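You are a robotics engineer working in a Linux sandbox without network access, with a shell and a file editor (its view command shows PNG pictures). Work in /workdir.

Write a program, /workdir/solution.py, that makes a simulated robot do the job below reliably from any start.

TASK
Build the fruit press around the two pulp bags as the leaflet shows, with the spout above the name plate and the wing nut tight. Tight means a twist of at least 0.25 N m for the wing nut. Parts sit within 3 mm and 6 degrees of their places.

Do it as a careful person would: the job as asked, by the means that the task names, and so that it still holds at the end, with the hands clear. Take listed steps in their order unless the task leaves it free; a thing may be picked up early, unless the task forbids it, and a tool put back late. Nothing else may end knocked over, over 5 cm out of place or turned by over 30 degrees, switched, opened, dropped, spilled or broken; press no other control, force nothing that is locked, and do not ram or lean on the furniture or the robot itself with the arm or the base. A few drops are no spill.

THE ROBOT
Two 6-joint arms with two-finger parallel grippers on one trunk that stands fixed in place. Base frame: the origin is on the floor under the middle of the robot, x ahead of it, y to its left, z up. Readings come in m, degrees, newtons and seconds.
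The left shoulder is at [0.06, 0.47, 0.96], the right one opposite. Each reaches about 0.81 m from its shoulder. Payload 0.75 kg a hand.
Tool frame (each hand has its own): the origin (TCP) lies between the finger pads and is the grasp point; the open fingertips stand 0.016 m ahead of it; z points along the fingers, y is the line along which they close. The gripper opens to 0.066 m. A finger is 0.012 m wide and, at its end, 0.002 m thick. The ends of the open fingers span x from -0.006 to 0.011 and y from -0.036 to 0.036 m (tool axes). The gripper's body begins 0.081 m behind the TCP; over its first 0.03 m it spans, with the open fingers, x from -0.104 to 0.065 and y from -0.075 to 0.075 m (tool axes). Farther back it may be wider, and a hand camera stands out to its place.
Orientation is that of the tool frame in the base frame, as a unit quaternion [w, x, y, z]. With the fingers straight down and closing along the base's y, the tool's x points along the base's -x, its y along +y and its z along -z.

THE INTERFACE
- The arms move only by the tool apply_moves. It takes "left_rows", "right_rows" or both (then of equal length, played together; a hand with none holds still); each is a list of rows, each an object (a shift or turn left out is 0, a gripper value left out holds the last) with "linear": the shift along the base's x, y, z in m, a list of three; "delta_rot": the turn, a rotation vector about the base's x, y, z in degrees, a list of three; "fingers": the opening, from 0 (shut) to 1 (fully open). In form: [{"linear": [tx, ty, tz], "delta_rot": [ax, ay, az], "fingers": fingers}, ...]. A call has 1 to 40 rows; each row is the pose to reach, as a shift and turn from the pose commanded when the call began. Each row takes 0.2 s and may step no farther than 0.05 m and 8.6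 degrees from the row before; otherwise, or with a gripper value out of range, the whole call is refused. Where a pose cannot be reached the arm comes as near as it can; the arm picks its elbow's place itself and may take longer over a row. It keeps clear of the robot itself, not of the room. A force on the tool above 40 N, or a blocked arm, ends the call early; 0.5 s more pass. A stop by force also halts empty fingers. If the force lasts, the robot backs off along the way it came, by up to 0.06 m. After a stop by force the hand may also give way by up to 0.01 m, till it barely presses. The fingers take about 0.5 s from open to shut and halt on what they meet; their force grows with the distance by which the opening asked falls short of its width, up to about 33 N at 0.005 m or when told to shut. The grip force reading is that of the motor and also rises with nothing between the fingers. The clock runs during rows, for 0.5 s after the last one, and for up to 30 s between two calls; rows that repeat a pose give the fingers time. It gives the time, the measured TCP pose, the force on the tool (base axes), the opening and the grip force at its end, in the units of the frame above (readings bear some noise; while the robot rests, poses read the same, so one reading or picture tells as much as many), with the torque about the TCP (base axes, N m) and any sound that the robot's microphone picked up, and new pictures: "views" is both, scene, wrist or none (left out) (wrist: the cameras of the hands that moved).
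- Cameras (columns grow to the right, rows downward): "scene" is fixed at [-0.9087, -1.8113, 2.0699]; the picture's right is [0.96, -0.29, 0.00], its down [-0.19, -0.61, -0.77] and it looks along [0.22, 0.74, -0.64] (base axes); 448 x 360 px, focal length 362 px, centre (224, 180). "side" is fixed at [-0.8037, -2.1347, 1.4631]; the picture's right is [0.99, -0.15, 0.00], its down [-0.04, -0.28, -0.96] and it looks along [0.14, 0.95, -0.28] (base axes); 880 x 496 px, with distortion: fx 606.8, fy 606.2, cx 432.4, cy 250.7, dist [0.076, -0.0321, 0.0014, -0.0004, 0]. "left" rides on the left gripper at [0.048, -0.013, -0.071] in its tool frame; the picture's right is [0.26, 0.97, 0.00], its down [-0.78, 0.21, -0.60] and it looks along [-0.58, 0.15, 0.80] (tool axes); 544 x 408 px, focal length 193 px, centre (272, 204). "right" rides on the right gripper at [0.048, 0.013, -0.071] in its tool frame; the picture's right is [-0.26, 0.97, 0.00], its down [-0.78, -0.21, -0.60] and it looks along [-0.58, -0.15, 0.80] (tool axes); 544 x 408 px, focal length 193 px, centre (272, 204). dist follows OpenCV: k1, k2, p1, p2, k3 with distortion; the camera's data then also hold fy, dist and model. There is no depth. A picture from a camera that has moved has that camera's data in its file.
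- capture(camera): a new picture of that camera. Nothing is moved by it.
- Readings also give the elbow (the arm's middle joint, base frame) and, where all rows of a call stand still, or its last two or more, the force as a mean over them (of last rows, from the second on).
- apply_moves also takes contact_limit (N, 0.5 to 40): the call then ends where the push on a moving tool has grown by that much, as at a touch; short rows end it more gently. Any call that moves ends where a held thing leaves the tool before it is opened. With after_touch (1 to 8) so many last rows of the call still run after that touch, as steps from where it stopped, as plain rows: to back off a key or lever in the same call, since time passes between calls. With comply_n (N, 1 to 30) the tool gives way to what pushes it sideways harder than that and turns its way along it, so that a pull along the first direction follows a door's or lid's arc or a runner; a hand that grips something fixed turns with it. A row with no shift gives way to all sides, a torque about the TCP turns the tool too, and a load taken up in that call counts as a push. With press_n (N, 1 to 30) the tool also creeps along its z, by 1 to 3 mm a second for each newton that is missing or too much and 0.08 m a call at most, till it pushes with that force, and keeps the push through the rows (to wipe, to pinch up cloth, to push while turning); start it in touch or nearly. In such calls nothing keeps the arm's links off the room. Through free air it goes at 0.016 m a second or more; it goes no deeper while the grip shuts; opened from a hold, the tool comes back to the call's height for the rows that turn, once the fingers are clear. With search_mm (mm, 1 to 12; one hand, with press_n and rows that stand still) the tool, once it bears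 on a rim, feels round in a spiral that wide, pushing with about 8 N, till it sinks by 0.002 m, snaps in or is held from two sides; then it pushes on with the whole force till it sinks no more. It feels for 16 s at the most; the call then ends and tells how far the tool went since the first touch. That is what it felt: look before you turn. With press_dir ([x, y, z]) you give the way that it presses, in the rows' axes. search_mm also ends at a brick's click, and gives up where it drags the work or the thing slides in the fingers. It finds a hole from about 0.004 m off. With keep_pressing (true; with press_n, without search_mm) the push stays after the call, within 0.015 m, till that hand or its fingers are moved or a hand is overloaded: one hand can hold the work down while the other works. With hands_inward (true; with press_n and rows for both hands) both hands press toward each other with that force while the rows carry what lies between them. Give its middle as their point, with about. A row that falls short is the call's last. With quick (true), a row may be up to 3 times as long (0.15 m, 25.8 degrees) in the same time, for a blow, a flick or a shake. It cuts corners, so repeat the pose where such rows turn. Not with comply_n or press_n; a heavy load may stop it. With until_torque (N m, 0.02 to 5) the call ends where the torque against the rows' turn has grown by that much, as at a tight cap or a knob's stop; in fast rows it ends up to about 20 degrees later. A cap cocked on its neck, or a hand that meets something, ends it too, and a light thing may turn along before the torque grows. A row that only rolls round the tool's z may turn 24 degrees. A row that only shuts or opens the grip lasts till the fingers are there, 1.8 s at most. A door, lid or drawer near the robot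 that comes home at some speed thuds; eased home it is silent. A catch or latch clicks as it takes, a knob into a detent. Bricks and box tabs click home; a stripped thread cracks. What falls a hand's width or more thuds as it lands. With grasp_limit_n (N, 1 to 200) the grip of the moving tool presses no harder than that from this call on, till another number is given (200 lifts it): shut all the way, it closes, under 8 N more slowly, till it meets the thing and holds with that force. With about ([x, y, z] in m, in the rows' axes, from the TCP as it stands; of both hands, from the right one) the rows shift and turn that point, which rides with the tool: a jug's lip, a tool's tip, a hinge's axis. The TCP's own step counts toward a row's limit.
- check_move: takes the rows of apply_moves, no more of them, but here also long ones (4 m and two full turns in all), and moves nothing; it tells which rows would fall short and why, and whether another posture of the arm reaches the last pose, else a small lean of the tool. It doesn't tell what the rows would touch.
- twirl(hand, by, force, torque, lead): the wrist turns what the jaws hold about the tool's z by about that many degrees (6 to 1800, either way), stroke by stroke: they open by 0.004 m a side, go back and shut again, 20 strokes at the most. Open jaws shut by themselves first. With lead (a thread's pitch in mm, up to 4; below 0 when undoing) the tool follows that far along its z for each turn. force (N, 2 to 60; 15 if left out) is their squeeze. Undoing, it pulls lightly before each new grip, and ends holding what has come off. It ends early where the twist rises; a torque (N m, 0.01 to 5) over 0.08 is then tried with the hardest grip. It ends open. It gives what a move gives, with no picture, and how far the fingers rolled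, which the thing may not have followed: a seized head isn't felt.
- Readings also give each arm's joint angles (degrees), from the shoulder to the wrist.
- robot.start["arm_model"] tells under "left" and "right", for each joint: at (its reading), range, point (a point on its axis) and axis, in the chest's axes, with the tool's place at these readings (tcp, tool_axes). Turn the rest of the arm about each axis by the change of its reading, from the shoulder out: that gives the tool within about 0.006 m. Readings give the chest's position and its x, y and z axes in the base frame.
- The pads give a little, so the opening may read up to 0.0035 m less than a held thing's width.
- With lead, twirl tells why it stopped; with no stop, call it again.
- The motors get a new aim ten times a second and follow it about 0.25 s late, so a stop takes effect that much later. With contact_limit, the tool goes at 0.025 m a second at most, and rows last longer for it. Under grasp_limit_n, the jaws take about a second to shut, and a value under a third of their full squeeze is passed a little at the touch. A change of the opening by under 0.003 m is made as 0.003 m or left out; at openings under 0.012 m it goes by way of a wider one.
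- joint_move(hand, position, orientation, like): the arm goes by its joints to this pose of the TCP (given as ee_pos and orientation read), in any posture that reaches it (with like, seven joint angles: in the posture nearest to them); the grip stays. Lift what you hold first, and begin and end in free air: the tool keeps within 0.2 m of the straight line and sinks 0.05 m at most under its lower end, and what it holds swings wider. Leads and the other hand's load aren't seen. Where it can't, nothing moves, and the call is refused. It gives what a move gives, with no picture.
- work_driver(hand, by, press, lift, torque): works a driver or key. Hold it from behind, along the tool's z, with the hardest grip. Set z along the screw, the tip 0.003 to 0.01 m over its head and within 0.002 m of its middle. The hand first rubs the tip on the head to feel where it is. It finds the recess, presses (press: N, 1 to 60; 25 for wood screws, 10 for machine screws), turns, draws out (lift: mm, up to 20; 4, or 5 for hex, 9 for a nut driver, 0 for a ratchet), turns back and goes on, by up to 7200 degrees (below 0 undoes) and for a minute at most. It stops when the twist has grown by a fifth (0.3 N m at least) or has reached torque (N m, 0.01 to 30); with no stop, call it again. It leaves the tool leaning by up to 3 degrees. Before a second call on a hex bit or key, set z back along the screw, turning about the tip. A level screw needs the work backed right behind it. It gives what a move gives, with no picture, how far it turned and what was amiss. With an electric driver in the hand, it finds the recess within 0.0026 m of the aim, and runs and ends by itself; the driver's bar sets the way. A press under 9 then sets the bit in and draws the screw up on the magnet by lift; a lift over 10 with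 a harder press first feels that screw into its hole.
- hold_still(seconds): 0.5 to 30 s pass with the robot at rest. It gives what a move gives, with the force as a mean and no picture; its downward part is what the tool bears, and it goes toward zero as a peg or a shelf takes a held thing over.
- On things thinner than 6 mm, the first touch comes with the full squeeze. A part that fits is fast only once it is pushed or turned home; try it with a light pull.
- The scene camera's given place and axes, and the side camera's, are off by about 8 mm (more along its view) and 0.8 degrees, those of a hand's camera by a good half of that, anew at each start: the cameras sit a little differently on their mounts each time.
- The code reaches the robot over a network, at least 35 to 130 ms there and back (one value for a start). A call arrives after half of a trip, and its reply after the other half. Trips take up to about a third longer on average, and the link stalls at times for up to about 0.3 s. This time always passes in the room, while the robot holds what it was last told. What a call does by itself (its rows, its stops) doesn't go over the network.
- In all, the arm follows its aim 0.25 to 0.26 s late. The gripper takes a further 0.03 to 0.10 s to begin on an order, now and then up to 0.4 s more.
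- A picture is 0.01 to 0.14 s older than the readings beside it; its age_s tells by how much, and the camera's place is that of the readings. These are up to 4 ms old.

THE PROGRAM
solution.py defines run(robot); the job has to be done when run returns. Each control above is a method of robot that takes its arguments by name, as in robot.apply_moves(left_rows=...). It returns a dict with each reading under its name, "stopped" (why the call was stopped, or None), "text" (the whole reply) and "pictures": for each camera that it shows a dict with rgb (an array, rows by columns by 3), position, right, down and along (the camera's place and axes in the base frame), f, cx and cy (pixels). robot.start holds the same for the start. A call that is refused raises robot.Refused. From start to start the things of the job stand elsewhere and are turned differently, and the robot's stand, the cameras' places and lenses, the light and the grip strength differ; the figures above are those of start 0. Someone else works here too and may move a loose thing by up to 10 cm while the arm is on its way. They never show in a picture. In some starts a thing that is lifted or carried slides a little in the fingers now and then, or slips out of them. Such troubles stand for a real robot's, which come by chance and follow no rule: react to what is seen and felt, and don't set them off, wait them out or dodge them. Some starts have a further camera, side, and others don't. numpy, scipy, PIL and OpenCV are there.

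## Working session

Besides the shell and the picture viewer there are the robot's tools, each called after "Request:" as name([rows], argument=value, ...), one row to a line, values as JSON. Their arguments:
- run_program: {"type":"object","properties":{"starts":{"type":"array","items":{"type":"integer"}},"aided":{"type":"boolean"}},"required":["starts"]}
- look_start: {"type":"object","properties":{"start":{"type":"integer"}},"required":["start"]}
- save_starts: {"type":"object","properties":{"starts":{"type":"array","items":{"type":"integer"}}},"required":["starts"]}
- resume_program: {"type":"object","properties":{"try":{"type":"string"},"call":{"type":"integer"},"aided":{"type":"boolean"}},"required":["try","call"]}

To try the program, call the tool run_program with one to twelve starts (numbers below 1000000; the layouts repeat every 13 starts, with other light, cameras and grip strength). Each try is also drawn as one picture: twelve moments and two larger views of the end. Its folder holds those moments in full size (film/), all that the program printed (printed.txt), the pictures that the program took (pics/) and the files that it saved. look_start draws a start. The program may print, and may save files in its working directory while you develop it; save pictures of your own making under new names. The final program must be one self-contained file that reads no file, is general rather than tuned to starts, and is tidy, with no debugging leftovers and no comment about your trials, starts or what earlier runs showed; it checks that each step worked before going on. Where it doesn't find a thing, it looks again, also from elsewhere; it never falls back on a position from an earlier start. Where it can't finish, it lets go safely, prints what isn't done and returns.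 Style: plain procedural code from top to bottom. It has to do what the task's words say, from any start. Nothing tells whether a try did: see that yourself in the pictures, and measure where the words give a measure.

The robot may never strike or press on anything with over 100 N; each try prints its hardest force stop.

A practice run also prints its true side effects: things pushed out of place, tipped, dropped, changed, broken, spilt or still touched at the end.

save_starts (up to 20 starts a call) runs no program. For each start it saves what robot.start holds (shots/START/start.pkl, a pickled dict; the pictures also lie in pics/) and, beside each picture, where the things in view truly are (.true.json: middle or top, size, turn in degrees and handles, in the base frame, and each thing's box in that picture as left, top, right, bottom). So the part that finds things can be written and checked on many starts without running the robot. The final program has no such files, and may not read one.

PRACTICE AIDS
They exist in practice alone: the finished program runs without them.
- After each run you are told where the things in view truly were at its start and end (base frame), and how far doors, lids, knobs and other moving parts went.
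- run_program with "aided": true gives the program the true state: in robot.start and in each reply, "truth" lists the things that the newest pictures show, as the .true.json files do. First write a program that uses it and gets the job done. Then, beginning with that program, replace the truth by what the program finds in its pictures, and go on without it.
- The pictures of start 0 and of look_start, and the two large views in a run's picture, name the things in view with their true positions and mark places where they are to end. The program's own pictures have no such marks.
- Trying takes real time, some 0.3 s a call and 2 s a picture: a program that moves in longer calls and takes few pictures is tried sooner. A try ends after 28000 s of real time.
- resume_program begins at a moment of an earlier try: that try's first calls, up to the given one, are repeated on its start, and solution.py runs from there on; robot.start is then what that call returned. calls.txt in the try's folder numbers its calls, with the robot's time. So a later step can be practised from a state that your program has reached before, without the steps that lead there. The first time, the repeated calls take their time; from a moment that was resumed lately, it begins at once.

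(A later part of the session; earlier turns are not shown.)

```bash
cd /workdir; python3 -c "
import json,glob,pickle
for s in range(13):
    d=pickle.load(open(f'shots/{s}/start.pkl','rb'))
    print('=====',s,d['left_ee_pos'],d['right_ee_pos'],d['chest position'],list(d['pictures']), d['pictures']['left']['f'],d['pictures']['right']['f'], d['pictures']['left']['rgb'].shape)
    for c in ('scene','side'):
        if c in d['pictures']: print(c, d['pictures'][c]['position'], d['pictures'][c]['f'], d['pictures'][c]['rgb'].shape)
    t=json.load(open(f'shots/{s}/pics/000_left.true.json'))['things']
    for x in t: print('  ',x['name'],x['centre'],x['size'],x['yaw'],x['tilt'],x['foot_top_z'], [k for k in x if k not in ('name','centre','size','yaw','tilt','foot_top_z','box')])
"
python3 -c "
from PIL import Image
for cam in ('left','right','scene','side'):
    ims=[Image.open(f'/workdir/shots/{s}/pics/000_{cam}.png').convert('RGB').resize((544,408) if cam!='side' else (544,307)) for s in range(12)]
    w,h=ims[0].size
    M=Image.new('RGB',(w*3,h*4))
    for i,im in enumerate(ims): M.paste(im,((i%3)*w,(i//3)*h))
    M.save(f'/workdir/pics/m_{cam}.png')
"
```

```text
===== 0 [0.3677, 0.1993, 1.0196] [0.3264, -0.7162, 1.0486] [-0.0001, -0.0001, 0.9602] ['scene', 'right', 'left', 'side'] 192.6 192.6 (408, 544, 3)
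scene [-0.9087 -1.8113  2.0699] 362.4 (360, 448, 3)
side [-0.8037 -2.1347  1.4631] 606.8 (496, 880, 3)
   press base [0.547, 0.023, 0.851] [0.16, 0.16, 0.202] -88.0 0 [0.75, 0.952] []
   juice pan [0.541, 0.205, 0.763] [0.15, 0.173, 0.026] -86.0 0 [0.75, 0.776] []
   pulp bag [0.634, 0.364, 0.781] [0.056, 0.029, 0.054] -2.0 0 [0.754, 0.808] []
   pulp bag [0.636, 0.424, 0.781] [0.056, 0.029, 0.054] -2.0 0 [0.754, 0.808] []
   basket stave [0.557, -0.141, 0.798] [0.03, 0.01, 0.085] -71.0 0 [0.756, 0.841] []
   basket stave [0.574, -0.19, 0.798] [0.03, 0.01, 0.085] -71.0 0 [0.756, 0.841] []
   basket stave [0.591, -0.239, 0.798] [0.03, 0.01, 0.085] -71.0 0 [0.756, 0.841] []
   basket stave [0.607, -0.288, 0.798] [0.03, 0.01, 0.085] -71.0 0 [0.756, 0.841] []
   basket stave [0.611, -0.123, 0.798] [0.03, 0.01, 0.085] -71.0 0 [0.756, 0.841] []
   basket stave [0.627, -0.172, 0.798] [0.03, 0.01, 0.085] -71.0 0 [0.756, 0.841] []
   basket stave [0.644, -0.221, 0.798] [0.03, 0.01, 0.085] -71.0 0 [0.756, 0.841] []
   basket stave [0.66, -0.271, 0.798] [0.03, 0.01, 0.085] -71.0 0 [0.756, 0.841] []
   basket hoop [0.46, 0.425, 0.758] [0.121, 0.121, 0.016] -72.0 0 [0.75, 0.766] []
   pressing plate [0.496, -0.42, 0.765] [0.084, 0.084, 0.03] -75.0 0 [0.75, 0.78] []
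   spacer block [0.484, -0.102, 0.759] [0.048, 0.046, 0.018] -88.0 0 [0.75, 0.768] []
   spacer block [0.484, -0.171, 0.759] [0.048, 0.046, 0.018] -106.0 0 [0.75, 0.768] []
===== 1 [0.2866, 0.0336, 1.0427] [0.3411, -0.2422, 1.0623] [0.0, -0.0001, 0.9601] ['scene', 'right', 'left', 'side'] 192.6 192.6 (408, 544, 3)
scene [-0.1351  0.8085  2.1506] 276.4 (360, 448, 3)
side [-0.1487 -1.9937  1.2181] 412.1 (496, 880, 3)
   press base [0.578, -0.07, 0.851] [0.16, 0.16, 0.202] -91.0 0 [0.75, 0.952] []
   juice pan [0.482, 0.125, 0.763] [0.15, 0.173, 0.026] -85.0 0 [0.75, 0.776] []
   pulp bag [0.646, 0.23, 0.781] [0.056, 0.029, 0.054] -3.0 0 [0.754, 0.808] []
   pulp bag [0.649, 0.29, 0.781] [0.056, 0.029, 0.054] -3.0 0 [0.754, 0.808] []
   basket stave [0.583, -0.232, 0.798] [0.03, 0.01, 0.085] -91.0 0 [0.756, 0.841] []
   basket stave [0.581, -0.284, 0.798] [0.03, 0.01, 0.085] -91.0 0 [0.756, 0.841] []
   basket stave [0.58, -0.336, 0.798] [0.03, 0.01, 0.085] -91.0 0 [0.756, 0.841] []
   basket stave [0.579, -0.388, 0.798] [0.03, 0.01, 0.085] -91.0 0 [0.756, 0.841] []
   basket stave [0.638, -0.233, 0.798] [0.03, 0.01, 0.085] -91.0 0 [0.756, 0.841] []
   basket stave [0.637, -0.285, 0.798] [0.03, 0.01, 0.085] -91.0 0 [0.756, 0.841] []
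   basket stave [0.636, -0.337, 0.798] [0.03, 0.01, 0.085] -91.0 0 [0.756, 0.841] []
   basket stave [0.635, -0.389, 0.798] [0.03, 0.01, 0.085] -91.0 0 [0.756, 0.841] []
   basket hoop [0.499, 0.311, 0.758] [0.121, 0.121, 0.016] -76.0 0 [0.75, 0.766] []
   pressing plate [0.489, -0.489, 0.765] [0.084, 0.084, 0.03] -83.0 0 [0.75, 0.78] []
   spacer block [0.369, -0.181, 0.759] [0.048, 0.046, 0.018] -90.0 0 [0.75, 0.768] []
   spacer block [0.465, -0.229, 0.759] [0.048, 0.046, 0.018] -84.0 0 [0.75, 0.768] []
===== 2 [0.2881, 0.0172, 1.04] [0.3592, -0.2979, 1.0184] [-0.0, -0.0001, 0.96] ['scene', 'right', 'left', 'side'] 192.6 192.6 (408, 544, 3)
scene [-0.7306 -2.4529  2.2359] 421.3 (360, 448, 3)
side [-0.7521 -1.9311  1.5725] 470.3 (496, 880, 3)
   press base [0.517, -0.158, 0.851] [0.16, 0.16, 0.202] -88.0 0 [0.75, 0.952] []
   juice pan [0.503, 0.026, 0.763] [0.15, 0.173, 0.026] -85.0 0 [0.75, 0.776] []
   pulp bag [0.661, 0.065, 0.781] [0.056, 0.029, 0.054] 2.0 0 [0.754, 0.808] []
   pulp bag [0.66, 0.125, 0.781] [0.056, 0.029, 0.054] 2.0 0 [0.754, 0.808] []
   basket stave [0.557, -0.305, 0.798] [0.03, 0.01, 0.085] -72.0 0 [0.756, 0.841] []
   basket stave [0.573, -0.354, 0.798] [0.03, 0.01, 0.085] -72.0 0 [0.756, 0.841] []
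   basket stave [0.589, -0.404, 0.798] [0.03, 0.01, 0.085] -72.0 0 [0.756, 0.841] []
   basket stave [0.605, -0.454, 0.798] [0.03, 0.01, 0.085] -72.0 0 [0.756, 0.841] []
   basket stave [0.611, -0.288, 0.798] [0.03, 0.01, 0.085] -72.0 0 [0.756, 0.841] []
   basket stave [0.626, -0.337, 0.798] [0.03, 0.01, 0.085] -72.0 0 [0.756, 0.841] []
   basket stave [0.642, -0.387, 0.798] [0.03, 0.01, 0.085] -72.0 0 [0.756, 0.841] []
   basket stave [0.658, -0.437, 0.798] [0.03, 0.01, 0.085] -72.0 0 [0.756, 0.841] []
   basket hoop [0.412, 0.208, 0.758] [0.121, 0.121, 0.016] -79.0 0 [0.75, 0.766] []
   pressing plate [0.552, -0.591, 0.765] [0.084, 0.084, 0.03] -64.0 0 [0.75, 0.78] []
   spacer block [0.459, -0.336, 0.759] [0.048, 0.046, 0.018] -87.0 0 [0.75, 0.768] []
   spacer block [0.374, -0.297, 0.759] [0.048, 0.046, 0.018] -59.0 0 [0.75, 0.768] []
===== 3 [0.2879, -0.009, 0.974] [0.4427, -0.3575, 1.0461] [0.0, -0.0, 0.9599] ['scene', 'right', 'left', 'side'] 192.6 192.6 (408, 544, 3)
scene [0.1175 0.6196 2.1896] 309.0 (360, 448, 3)
side [-0.3084  1.5388  1.4367] 613.4 (496, 880, 3)
   press base [0.561, -0.191, 0.851] [0.16, 0.16, 0.202] -86.0 0 [0.75, 0.952] []
   juice pan [0.506, 0.014, 0.763] [0.15, 0.173, 0.026] -88.0 0 [0.75, 0.776] []
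   pulp bag [0.711, 0.178, 0.781] [0.056, 0.029, 0.054] 14.0 0 [0.754, 0.808] []
   pulp bag [0.696, 0.236, 0.781] [0.056, 0.029, 0.054] 14.0 0 [0.754, 0.808] []
   basket stave [0.564, -0.336, 0.798] [0.03, 0.01, 0.085] -89.0 0 [0.756, 0.841] []
   basket stave [0.565, -0.388, 0.798] [0.03, 0.01, 0.085] -89.0 0 [0.756, 0.841] []
   basket stave [0.566, -0.44, 0.798] [0.03, 0.01, 0.085] -89.0 0 [0.756, 0.841] []
   basket stave [0.567, -0.492, 0.798] [0.03, 0.01, 0.085] -89.0 0 [0.756, 0.841] []
   basket stave [0.62, -0.335, 0.798] [0.03, 0.01, 0.085] -89.0 0 [0.756, 0.841] []
   basket stave [0.621, -0.387, 0.798] [0.03, 0.01, 0.085] -89.0 0 [0.756, 0.841] []
   basket stave [0.622, -0.439, 0.798] [0.03, 0.01, 0.085] -89.0 0 [0.756, 0.841] []
   basket stave [0.623, -0.491, 0.798] [0.03, 0.01, 0.085] -89.0 0 [0.756, 0.841] []
   basket hoop [0.419, 0.235, 0.758] [0.121, 0.121, 0.016] -88.0 0 [0.75, 0.766] []
   pressing plate [0.537, -0.585, 0.765] [0.084, 0.084, 0.03] -79.0 0 [0.75, 0.78] []
   spacer block [0.402, -0.247, 0.759] [0.048, 0.046, 0.018] -91.0 0 [0.75, 0.768] []
   spacer block [0.49, -0.349, 0.759] [0.048, 0.046, 0.018] -91.0 0 [0.75, 0.768] []
===== 4 [0.3463, 0.0701, 1.0189] [0.3902, -0.3018, 1.0448] [-0.0001, 0.0001, 0.9598] ['scene', 'right', 'left', 'side'] 192.6 192.6 (408, 544, 3)
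scene [-0.9516 -1.5983  1.8338] 299.5 (360, 448, 3)
side [-0.9208  1.1794  1.2996] 473.2 (496, 880, 3)
   press base [0.542, -0.063, 0.851] [0.16, 0.16, 0.202] -80.0 0 [0.75, 0.952] []
   juice pan [0.505, 0.146, 0.763] [0.15, 0.173, 0.026] -90.0 0 [0.75, 0.776] []
   pulp bag [0.65, 0.245, 0.781] [0.056, 0.029, 0.054] 0.0 0 [0.754, 0.808] []
   pulp bag [0.65, 0.305, 0.781] [0.056, 0.029, 0.054] 0.0 0 [0.754, 0.808] []
   basket stave [0.557, -0.22, 0.798] [0.03, 0.01, 0.085] -87.0 0 [0.756, 0.841] []
   basket stave [0.56, -0.272, 0.798] [0.03, 0.01, 0.085] -87.0 0 [0.756, 0.841] []
   basket stave [0.563, -0.324, 0.798] [0.03, 0.01, 0.085] -87.0 0 [0.756, 0.841] []
   basket stave [0.566, -0.376, 0.798] [0.03, 0.01, 0.085] -87.0 0 [0.756, 0.841] []
   basket stave [0.613, -0.217, 0.798] [0.03, 0.01, 0.085] -87.0 0 [0.756, 0.841] []
   basket stave [0.616, -0.269, 0.798] [0.03, 0.01, 0.085] -87.0 0 [0.756, 0.841] []
   basket stave [0.619, -0.321, 0.798] [0.03, 0.01, 0.085] -87.0 0 [0.756, 0.841] []
   basket stave [0.622, -0.373, 0.798] [0.03, 0.01, 0.085] -87.0 0 [0.756, 0.841] []
   basket hoop [0.515, 0.334, 0.758] [0.121, 0.121, 0.016] -87.0 0 [0.75, 0.766] []
   pressing plate [0.603, -0.534, 0.765] [0.084, 0.084, 0.03] -56.0 0 [0.75, 0.78] []
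   spacer block [0.473, -0.211, 0.759] [0.048, 0.046, 0.018] -102.0 0 [0.75, 0.768] []
   spacer block [0.455, -0.322, 0.759] [0.048, 0.046, 0.018] -70.0 0 [0.75, 0.768] []
===== 5 [0.3499, 0.0516, 1.0296] [0.4094, -0.3333, 1.0032] [-0.0, 0.0001, 0.96] ['scene', 'right', 'left', 'side'] 192.6 192.6 (408, 544, 3)
scene [ 0.7993 -0.3022  2.2142] 285.8 (360, 448, 3)
side [-0.9845  1.4098  1.6624] 583.7 (496, 880, 3)
   press base [0.523, -0.067, 0.851] [0.16, 0.16, 0.202] -84.0 0 [0.75, 0.952] []
   juice pan [0.545, 0.111, 0.763] [0.15, 0.173, 0.026] -90.0 0 [0.75, 0.776] []
   pulp bag [0.648, 0.262, 0.781] [0.056, 0.029, 0.054] 6.0 0 [0.754, 0.808] []
   pulp bag [0.642, 0.321, 0.781] [0.056, 0.029, 0.054] 6.0 0 [0.754, 0.808] []
   basket stave [0.591, -0.237, 0.798] [0.03, 0.01, 0.085] -97.0 0 [0.756, 0.841] []
   basket stave [0.585, -0.288, 0.798] [0.03, 0.01, 0.085] -97.0 0 [0.756, 0.841] []
   basket stave [0.578, -0.34, 0.798] [0.03, 0.01, 0.085] -97.0 0 [0.756, 0.841] []
   basket stave [0.572, -0.392, 0.798] [0.03, 0.01, 0.085] -97.0 0 [0.756, 0.841] []
   basket stave [0.647, -0.244, 0.798] [0.03, 0.01, 0.085] -97.0 0 [0.756, 0.841] []
   basket stave [0.64, -0.295, 0.798] [0.03, 0.01, 0.085] -97.0 0 [0.756, 0.841] []
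   basket stave [0.634, -0.347, 0.798] [0.03, 0.01, 0.085] -97.0 0 [0.756, 0.841] []
   basket stave [0.628, -0.398, 0.798] [0.03, 0.01, 0.085] -97.0 0 [0.756, 0.841] []
   basket hoop [0.48, 0.294, 0.758] [0.121, 0.121, 0.016] -67.0 0 [0.75, 0.766] []
   pressing plate [0.532, -0.521, 0.765] [0.084, 0.084, 0.03] -66.0 0 [0.75, 0.78] []
   spacer block [0.384, -0.112, 0.759] [0.048, 0.046, 0.018] -69.0 0 [0.75, 0.768] []
   spacer block [0.38, -0.203, 0.759] [0.048, 0.046, 0.018] -86.0 0 [0.75, 0.768] []
===== 6 [0.343, 0.0839, 1.0052] [0.3965, -0.3141, 1.0191] [0.0001, 0.0, 0.9602] ['scene', 'right', 'left', 'side'] 192.6 192.6 (408, 544, 3)
scene [-0.2269  0.8308  2.1315] 273.3 (360, 448, 3)
side [-0.5303 -2.188   1.7463] 586.9 (496, 880, 3)
   press base [0.561, -0.081, 0.851] [0.16, 0.16, 0.202] -86.0 0 [0.75, 0.952] []
   juice pan [0.504, 0.111, 0.763] [0.15, 0.173, 0.026] -95.0 0 [0.75, 0.776] []
   pulp bag [0.675, 0.288, 0.781] [0.056, 0.029, 0.054] 24.0 0 [0.754, 0.808] []
   pulp bag [0.65, 0.343, 0.781] [0.056, 0.029, 0.054] 24.0 0 [0.754, 0.808] []
   basket stave [0.572, -0.244, 0.798] [0.03, 0.01, 0.085] -81.0 0 [0.756, 0.841] []
   basket stave [0.58, -0.295, 0.798] [0.03, 0.01, 0.085] -81.0 0 [0.756, 0.841] []
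   basket stave [0.588, -0.347, 0.798] [0.03, 0.01, 0.085] -81.0 0 [0.756, 0.841] []
   basket stave [0.596, -0.398, 0.798] [0.03, 0.01, 0.085] -81.0 0 [0.756, 0.841] []
   basket stave [0.627, -0.235, 0.798] [0.03, 0.01, 0.085] -81.0 0 [0.756, 0.841] []
   basket stave [0.635, -0.287, 0.798] [0.03, 0.01, 0.085] -81.0 0 [0.756, 0.841] []
   basket stave [0.643, -0.338, 0.798] [0.03, 0.01, 0.085] -81.0 0 [0.756, 0.841] []
   basket stave [0.651, -0.389, 0.798] [0.03, 0.01, 0.085] -81.0 0 [0.756, 0.841] []
   basket hoop [0.451, 0.297, 0.758] [0.121, 0.121, 0.016] -125.0 0 [0.75, 0.766] []
   pressing plate [0.533, -0.512, 0.765] [0.084, 0.084, 0.03] -91.0 0 [0.75, 0.78] []
   spacer block [0.383, -0.173, 0.759] [0.048, 0.046, 0.018] -91.0 0 [0.75, 0.768] []
   spacer block [0.454, -0.291, 0.759] [0.048, 0.046, 0.018] -93.0 0 [0.75, 0.768] []
===== 7 [0.2829, 0.0615, 1.0585] [0.2685, -0.7682, 1.0821] [0.0, 0.0001, 0.9601] ['scene', 'right', 'left', 'side'] 192.6 192.6 (408, 544, 3)
scene [-0.2171  1.691   2.2641] 415.9 (360, 448, 3)
side [-0.7601 -1.8158  1.5942] 462.7 (496, 880, 3)
   press base [0.499, -0.091, 0.851] [0.16, 0.16, 0.202] -88.0 0 [0.75, 0.952] []
   juice pan [0.478, 0.117, 0.763] [0.15, 0.173, 0.026] -113.0 0 [0.75, 0.776] []
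   pulp bag [0.654, 0.278, 0.781] [0.056, 0.029, 0.054] 12.0 0 [0.754, 0.808] []
   pulp bag [0.642, 0.336, 0.781] [0.056, 0.029, 0.054] 12.0 0 [0.754, 0.808] []
   basket stave [0.588, -0.23, 0.798] [0.03, 0.01, 0.085] -79.0 0 [0.756, 0.841] []
   basket stave [0.598, -0.281, 0.798] [0.03, 0.01, 0.085] -79.0 0 [0.756, 0.841] []
   basket stave [0.608, -0.332, 0.798] [0.03, 0.01, 0.085] -79.0 0 [0.756, 0.841] []
   basket stave [0.618, -0.383, 0.798] [0.03, 0.01, 0.085] -79.0 0 [0.756, 0.841] []
   basket stave [0.643, -0.219, 0.798] [0.03, 0.01, 0.085] -79.0 0 [0.756, 0.841] []
   basket stave [0.653, -0.27, 0.798] [0.03, 0.01, 0.085] -79.0 0 [0.756, 0.841] []
   basket stave [0.663, -0.321, 0.798] [0.03, 0.01, 0.085] -79.0 0 [0.756, 0.841] []
   basket stave [0.673, -0.372, 0.798] [0.03, 0.01, 0.085] -79.0 0 [0.756, 0.841] []
   basket hoop [0.48, 0.322, 0.758] [0.121, 0.121, 0.016] -92.0 0 [0.75, 0.766] []
   pressing plate [0.596, -0.482, 0.765] [0.084, 0.084, 0.03] -87.0 0 [0.75, 0.78] []
   spacer block [0.433, -0.218, 0.759] [0.048, 0.046, 0.018] -83.0 0 [0.75, 0.768] []
   spacer block [0.442, -0.331, 0.759] [0.048, 0.046, 0.018] -101.0 0 [0.75, 0.768] []
===== 8 [0.2765, 0.0852, 1.0657] [0.4561, -0.3197, 1.0034] [0.0001, -0.0001, 0.9601] ['scene', 'right', 'left', 'side'] 192.6 192.6 (408, 544, 3)
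scene [-0.3488  0.7546  2.229 ] 264.7 (360, 448, 3)
side [-0.2372  1.628   1.4975] 658.0 (496, 880, 3)
   press base [0.498, -0.068, 0.851] [0.16, 0.16, 0.202] -72.0 0 [0.75, 0.952] []
   juice pan [0.528, 0.125, 0.763] [0.15, 0.173, 0.026] -90.0 0 [0.75, 0.776] []
   pulp bag [0.639, 0.257, 0.781] [0.056, 0.029, 0.054] 1.0 0 [0.754, 0.808] []
   pulp bag [0.638, 0.317, 0.781] [0.056, 0.029, 0.054] 1.0 0 [0.754, 0.808] []
   basket stave [0.575, -0.22, 0.798] [0.03, 0.01, 0.085] -85.0 0 [0.756, 0.841] []
   basket stave [0.579, -0.272, 0.798] [0.03, 0.01, 0.085] -85.0 0 [0.756, 0.841] []
   basket stave [0.584, -0.324, 0.798] [0.03, 0.01, 0.085] -85.0 0 [0.756, 0.841] []
   basket stave [0.588, -0.376, 0.798] [0.03, 0.01, 0.085] -85.0 0 [0.756, 0.841] []
   basket stave [0.631, -0.216, 0.798] [0.03, 0.01, 0.085] -85.0 0 [0.756, 0.841] []
   basket stave [0.635, -0.267, 0.798] [0.03, 0.01, 0.085] -85.0 0 [0.756, 0.841] []
   basket stave [0.639, -0.319, 0.798] [0.03, 0.01, 0.085] -85.0 0 [0.756, 0.841] []
   basket stave [0.644, -0.371, 0.798] [0.03, 0.01, 0.085] -85.0 0 [0.756, 0.841] []
   basket hoop [0.489, 0.331, 0.758] [0.121, 0.121, 0.016] -55.0 0 [0.75, 0.766] []
   pressing plate [0.526, -0.523, 0.765] [0.084, 0.084, 0.03] -87.0 0 [0.75, 0.78] []
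   spacer block [0.455, -0.228, 0.759] [0.048, 0.046, 0.018] -83.0 0 [0.75, 0.768] []
   spacer block [0.488, -0.319, 0.759] [0.048, 0.046, 0.018] -84.0 0 [0.75, 0.768] []
===== 9 [0.341, 0.092, 1.0301] [0.3062, -0.1778, 1.1041] [-0.0001, -0.0, 0.9598] ['scene', 'right', 'left', 'side'] 192.6 192.6 (408, 544, 3)
scene [-0.3852 -2.0533  2.0351] 301.3 (360, 448, 3)
side [-0.2867  1.5441  1.7171] 642.3 (496, 880, 3)
   press base [0.554, -0.056, 0.851] [0.16, 0.16, 0.202] -85.0 0 [0.75, 0.952] []
   juice pan [0.477, 0.144, 0.763] [0.15, 0.173, 0.026] -93.0 0 [0.75, 0.776] []
   pulp bag [0.637, 0.293, 0.781] [0.056, 0.029, 0.054] -5.0 0 [0.754, 0.808] []
   pulp bag [0.642, 0.353, 0.781] [0.056, 0.029, 0.054] -5.0 0 [0.754, 0.808] []
   basket stave [0.567, -0.237, 0.798] [0.03, 0.01, 0.085] -70.0 0 [0.756, 0.841] []
   basket stave [0.585, -0.285, 0.798] [0.03, 0.01, 0.085] -70.0 0 [0.756, 0.841] []
   basket stave [0.603, -0.334, 0.798] [0.03, 0.01, 0.085] -70.0 0 [0.756, 0.841] []
   basket stave [0.621, -0.383, 0.798] [0.03, 0.01, 0.085] -70.0 0 [0.756, 0.841] []
   basket stave [0.619, -0.217, 0.798] [0.03, 0.01, 0.085] -70.0 0 [0.756, 0.841] []
   basket stave [0.637, -0.266, 0.798] [0.03, 0.01, 0.085] -70.0 0 [0.756, 0.841] []
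   basket stave [0.656, -0.314, 0.798] [0.03, 0.01, 0.085] -70.0 0 [0.756, 0.841] []
   basket stave [0.674, -0.363, 0.798] [0.03, 0.01, 0.085] -70.0 0 [0.756, 0.841] []
   basket hoop [0.461, 0.318, 0.758] [0.121, 0.121, 0.016] -108.0 0 [0.75, 0.766] []
   pressing plate [0.683, -0.487, 0.765] [0.084, 0.084, 0.03] -108.0 0 [0.75, 0.78] []
   spacer block [0.486, -0.192, 0.759] [0.048, 0.046, 0.018] -118.0 0 [0.75, 0.768] []
   spacer block [0.39, -0.223, 0.759] [0.048, 0.046, 0.018] -56.0 0 [0.75, 0.768] []
===== 10 [0.3503, 0.0389, 0.9997] [0.3459, -0.2343, 1.0435] [-0.0002, 0.0001, 0.96] ['scene', 'right', 'left', 'side'] 192.6 192.6 (408, 544, 3)
scene [-0.3849 -1.8962  2.2397] 311.4 (360, 448, 3)
side [-0.6126 -2.289   1.3986] 562.0 (496, 880, 3)
   press base [0.482, -0.058, 0.851] [0.16, 0.16, 0.202] -80.0 0 [0.75, 0.952] []
   juice pan [0.528, 0.125, 0.763] [0.15, 0.173, 0.026] -90.0 0 [0.75, 0.776] []
   pulp bag [0.65, 0.254, 0.781] [0.056, 0.029, 0.054] 4.0 0 [0.754, 0.808] []
   pulp bag [0.645, 0.314, 0.781] [0.056, 0.029, 0.054] 4.0 0 [0.754, 0.808] []
   basket stave [0.571, -0.228, 0.798] [0.03, 0.01, 0.085] -97.0 0 [0.756, 0.841] []
   basket stave [0.564, -0.279, 0.798] [0.03, 0.01, 0.085] -97.0 0 [0.756, 0.841] []
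   basket stave [0.558, -0.331, 0.798] [0.03, 0.01, 0.085] -97.0 0 [0.756, 0.841] []
   basket stave [0.552, -0.383, 0.798] [0.03, 0.01, 0.085] -97.0 0 [0.756, 0.841] []
   basket stave [0.626, -0.235, 0.798] [0.03, 0.01, 0.085] -97.0 0 [0.756, 0.841] []
   basket stave [0.62, -0.286, 0.798] [0.03, 0.01, 0.085] -97.0 0 [0.756, 0.841] []
   basket stave [0.614, -0.338, 0.798] [0.03, 0.01, 0.085] -97.0 0 [0.756, 0.841] []
   basket stave [0.607, -0.389, 0.798] [0.03, 0.01, 0.085] -97.0 0 [0.756, 0.841] []
   basket hoop [0.476, 0.33, 0.758] [0.121, 0.121, 0.016] -114.0 0 [0.75, 0.766] []
   pressing plate [0.66, -0.49, 0.765] [0.084, 0.084, 0.03] -97.0 0 [0.75, 0.78] []
   spacer block [0.475, -0.229, 0.759] [0.048, 0.046, 0.018] -113.0 0 [0.75, 0.768] []
   spacer block [0.4, -0.3, 0.759] [0.048, 0.046, 0.018] -92.0 0 [0.75, 0.768] []
===== 11 [0.3502, 0.0361, 0.9748] [0.3825, -0.3065, 1.0734] [-0.0001, -0.0003, 0.9599] ['scene', 'right', 'left', 'side'] 192.6 192.6 (408, 544, 3)
scene [-0.708  -2.5188  2.1422] 414.3 (360, 448, 3)
side [-0.5566 -2.4271  1.317 ] 580.4 (496, 880, 3)
   press base [0.577, -0.181, 0.851] [0.16, 0.16, 0.202] -78.0 0 [0.75, 0.952] []
   juice pan [0.541, 0.009, 0.763] [0.15, 0.173, 0.026] -92.0 0 [0.75, 0.776] []
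   pulp bag [0.665, 0.178, 0.781] [0.056, 0.029, 0.054] 12.0 0 [0.754, 0.808] []
   pulp bag [0.653, 0.237, 0.781] [0.056, 0.029, 0.054] 12.0 0 [0.754, 0.808] []
   basket stave [0.573, -0.328, 0.798] [0.03, 0.01, 0.085] -85.0 0 [0.756, 0.841] []
   basket stave [0.577, -0.38, 0.798] [0.03, 0.01, 0.085] -85.0 0 [0.756, 0.841] []
   basket stave [0.582, -0.432, 0.798] [0.03, 0.01, 0.085] -85.0 0 [0.756, 0.841] []
   basket stave [0.586, -0.484, 0.798] [0.03, 0.01, 0.085] -85.0 0 [0.756, 0.841] []
   basket stave [0.629, -0.323, 0.798] [0.03, 0.01, 0.085] -85.0 0 [0.756, 0.841] []
   basket stave [0.633, -0.375, 0.798] [0.03, 0.01, 0.085] -85.0 0 [0.756, 0.841] []
   basket stave [0.638, -0.427, 0.798] [0.03, 0.01, 0.085] -85.0 0 [0.756, 0.841] []
   basket stave [0.642, -0.479, 0.798] [0.03, 0.01, 0.085] -85.0 0 [0.756, 0.841] []
   basket hoop [0.375, 0.186, 0.758] [0.121, 0.121, 0.016] -73.0 0 [0.75, 0.766] []
   pressing plate [0.494, -0.623, 0.765] [0.084, 0.084, 0.03] -121.0 0 [0.75, 0.78] []
   spacer block [0.501, -0.325, 0.759] [0.048, 0.046, 0.018] -92.0 0 [0.75, 0.768] []
   spacer block [0.49, -0.455, 0.759] [0.048, 0.046, 0.018] -109.0 0 [0.75, 0.768] []
===== 12 [0.3475, 0.0614, 1.0096] [0.2666, -0.7677, 1.0213] [-0.0, 0.0001, 0.9599] ['scene', 'right', 'left', 'side'] 192.6 192.6 (408, 544, 3)
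scene [0.0825 0.8738 2.0258] 289.1 (360, 448, 3)
side [0.0237 1.2827 1.1749] 518.9 (496, 880, 3)
   press base [0.486, -0.086, 0.851] [0.16, 0.16, 0.202] -98.0 0 [0.75, 0.952] []
   juice pan [0.475, 0.121, 0.763] [0.15, 0.173, 0.026] -89.0 0 [0.75, 0.776] []
   pulp bag [0.637, 0.3, 0.781] [0.056, 0.029, 0.054] -7.0 0 [0.754, 0.808] []
   pulp bag [0.645, 0.36, 0.781] [0.056, 0.029, 0.054] -7.0 0 [0.754, 0.808] []
   basket stave [0.578, -0.234, 0.798] [0.03, 0.01, 0.085] -88.0 0 [0.756, 0.841] []
   basket stave [0.58, -0.286, 0.798] [0.03, 0.01, 0.085] -88.0 0 [0.756, 0.841] []
   basket stave [0.581, -0.338, 0.798] [0.03, 0.01, 0.085] -88.0 0 [0.756, 0.841] []
   basket stave [0.583, -0.39, 0.798] [0.03, 0.01, 0.085] -88.0 0 [0.756, 0.841] []
   basket stave [0.634, -0.232, 0.798] [0.03, 0.01, 0.085] -88.0 0 [0.756, 0.841] []
   basket stave [0.636, -0.284, 0.798] [0.03, 0.01, 0.085] -88.0 0 [0.756, 0.841] []
   basket stave [0.637, -0.336, 0.798] [0.03, 0.01, 0.085] -88.0 0 [0.756, 0.841] []
   basket stave [0.639, -0.388, 0.798] [0.03, 0.01, 0.085] -88.0 0 [0.756, 0.841] []
   basket hoop [0.466, 0.297, 0.758] [0.121, 0.121, 0.016] -110.0 0 [0.75, 0.766] []
   pressing plate [0.552, -0.491, 0.765] [0.084, 0.084, 0.03] -106.0 0 [0.75, 0.78] []
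   spacer block [0.472, -0.232, 0.759] [0.048, 0.046, 0.018] -113.0 0 [0.75, 0.768] []
   spacer block [0.507, -0.349, 0.759] [0.048, 0.046, 0.018] -86.0 0 [0.75, 0.768] []
```

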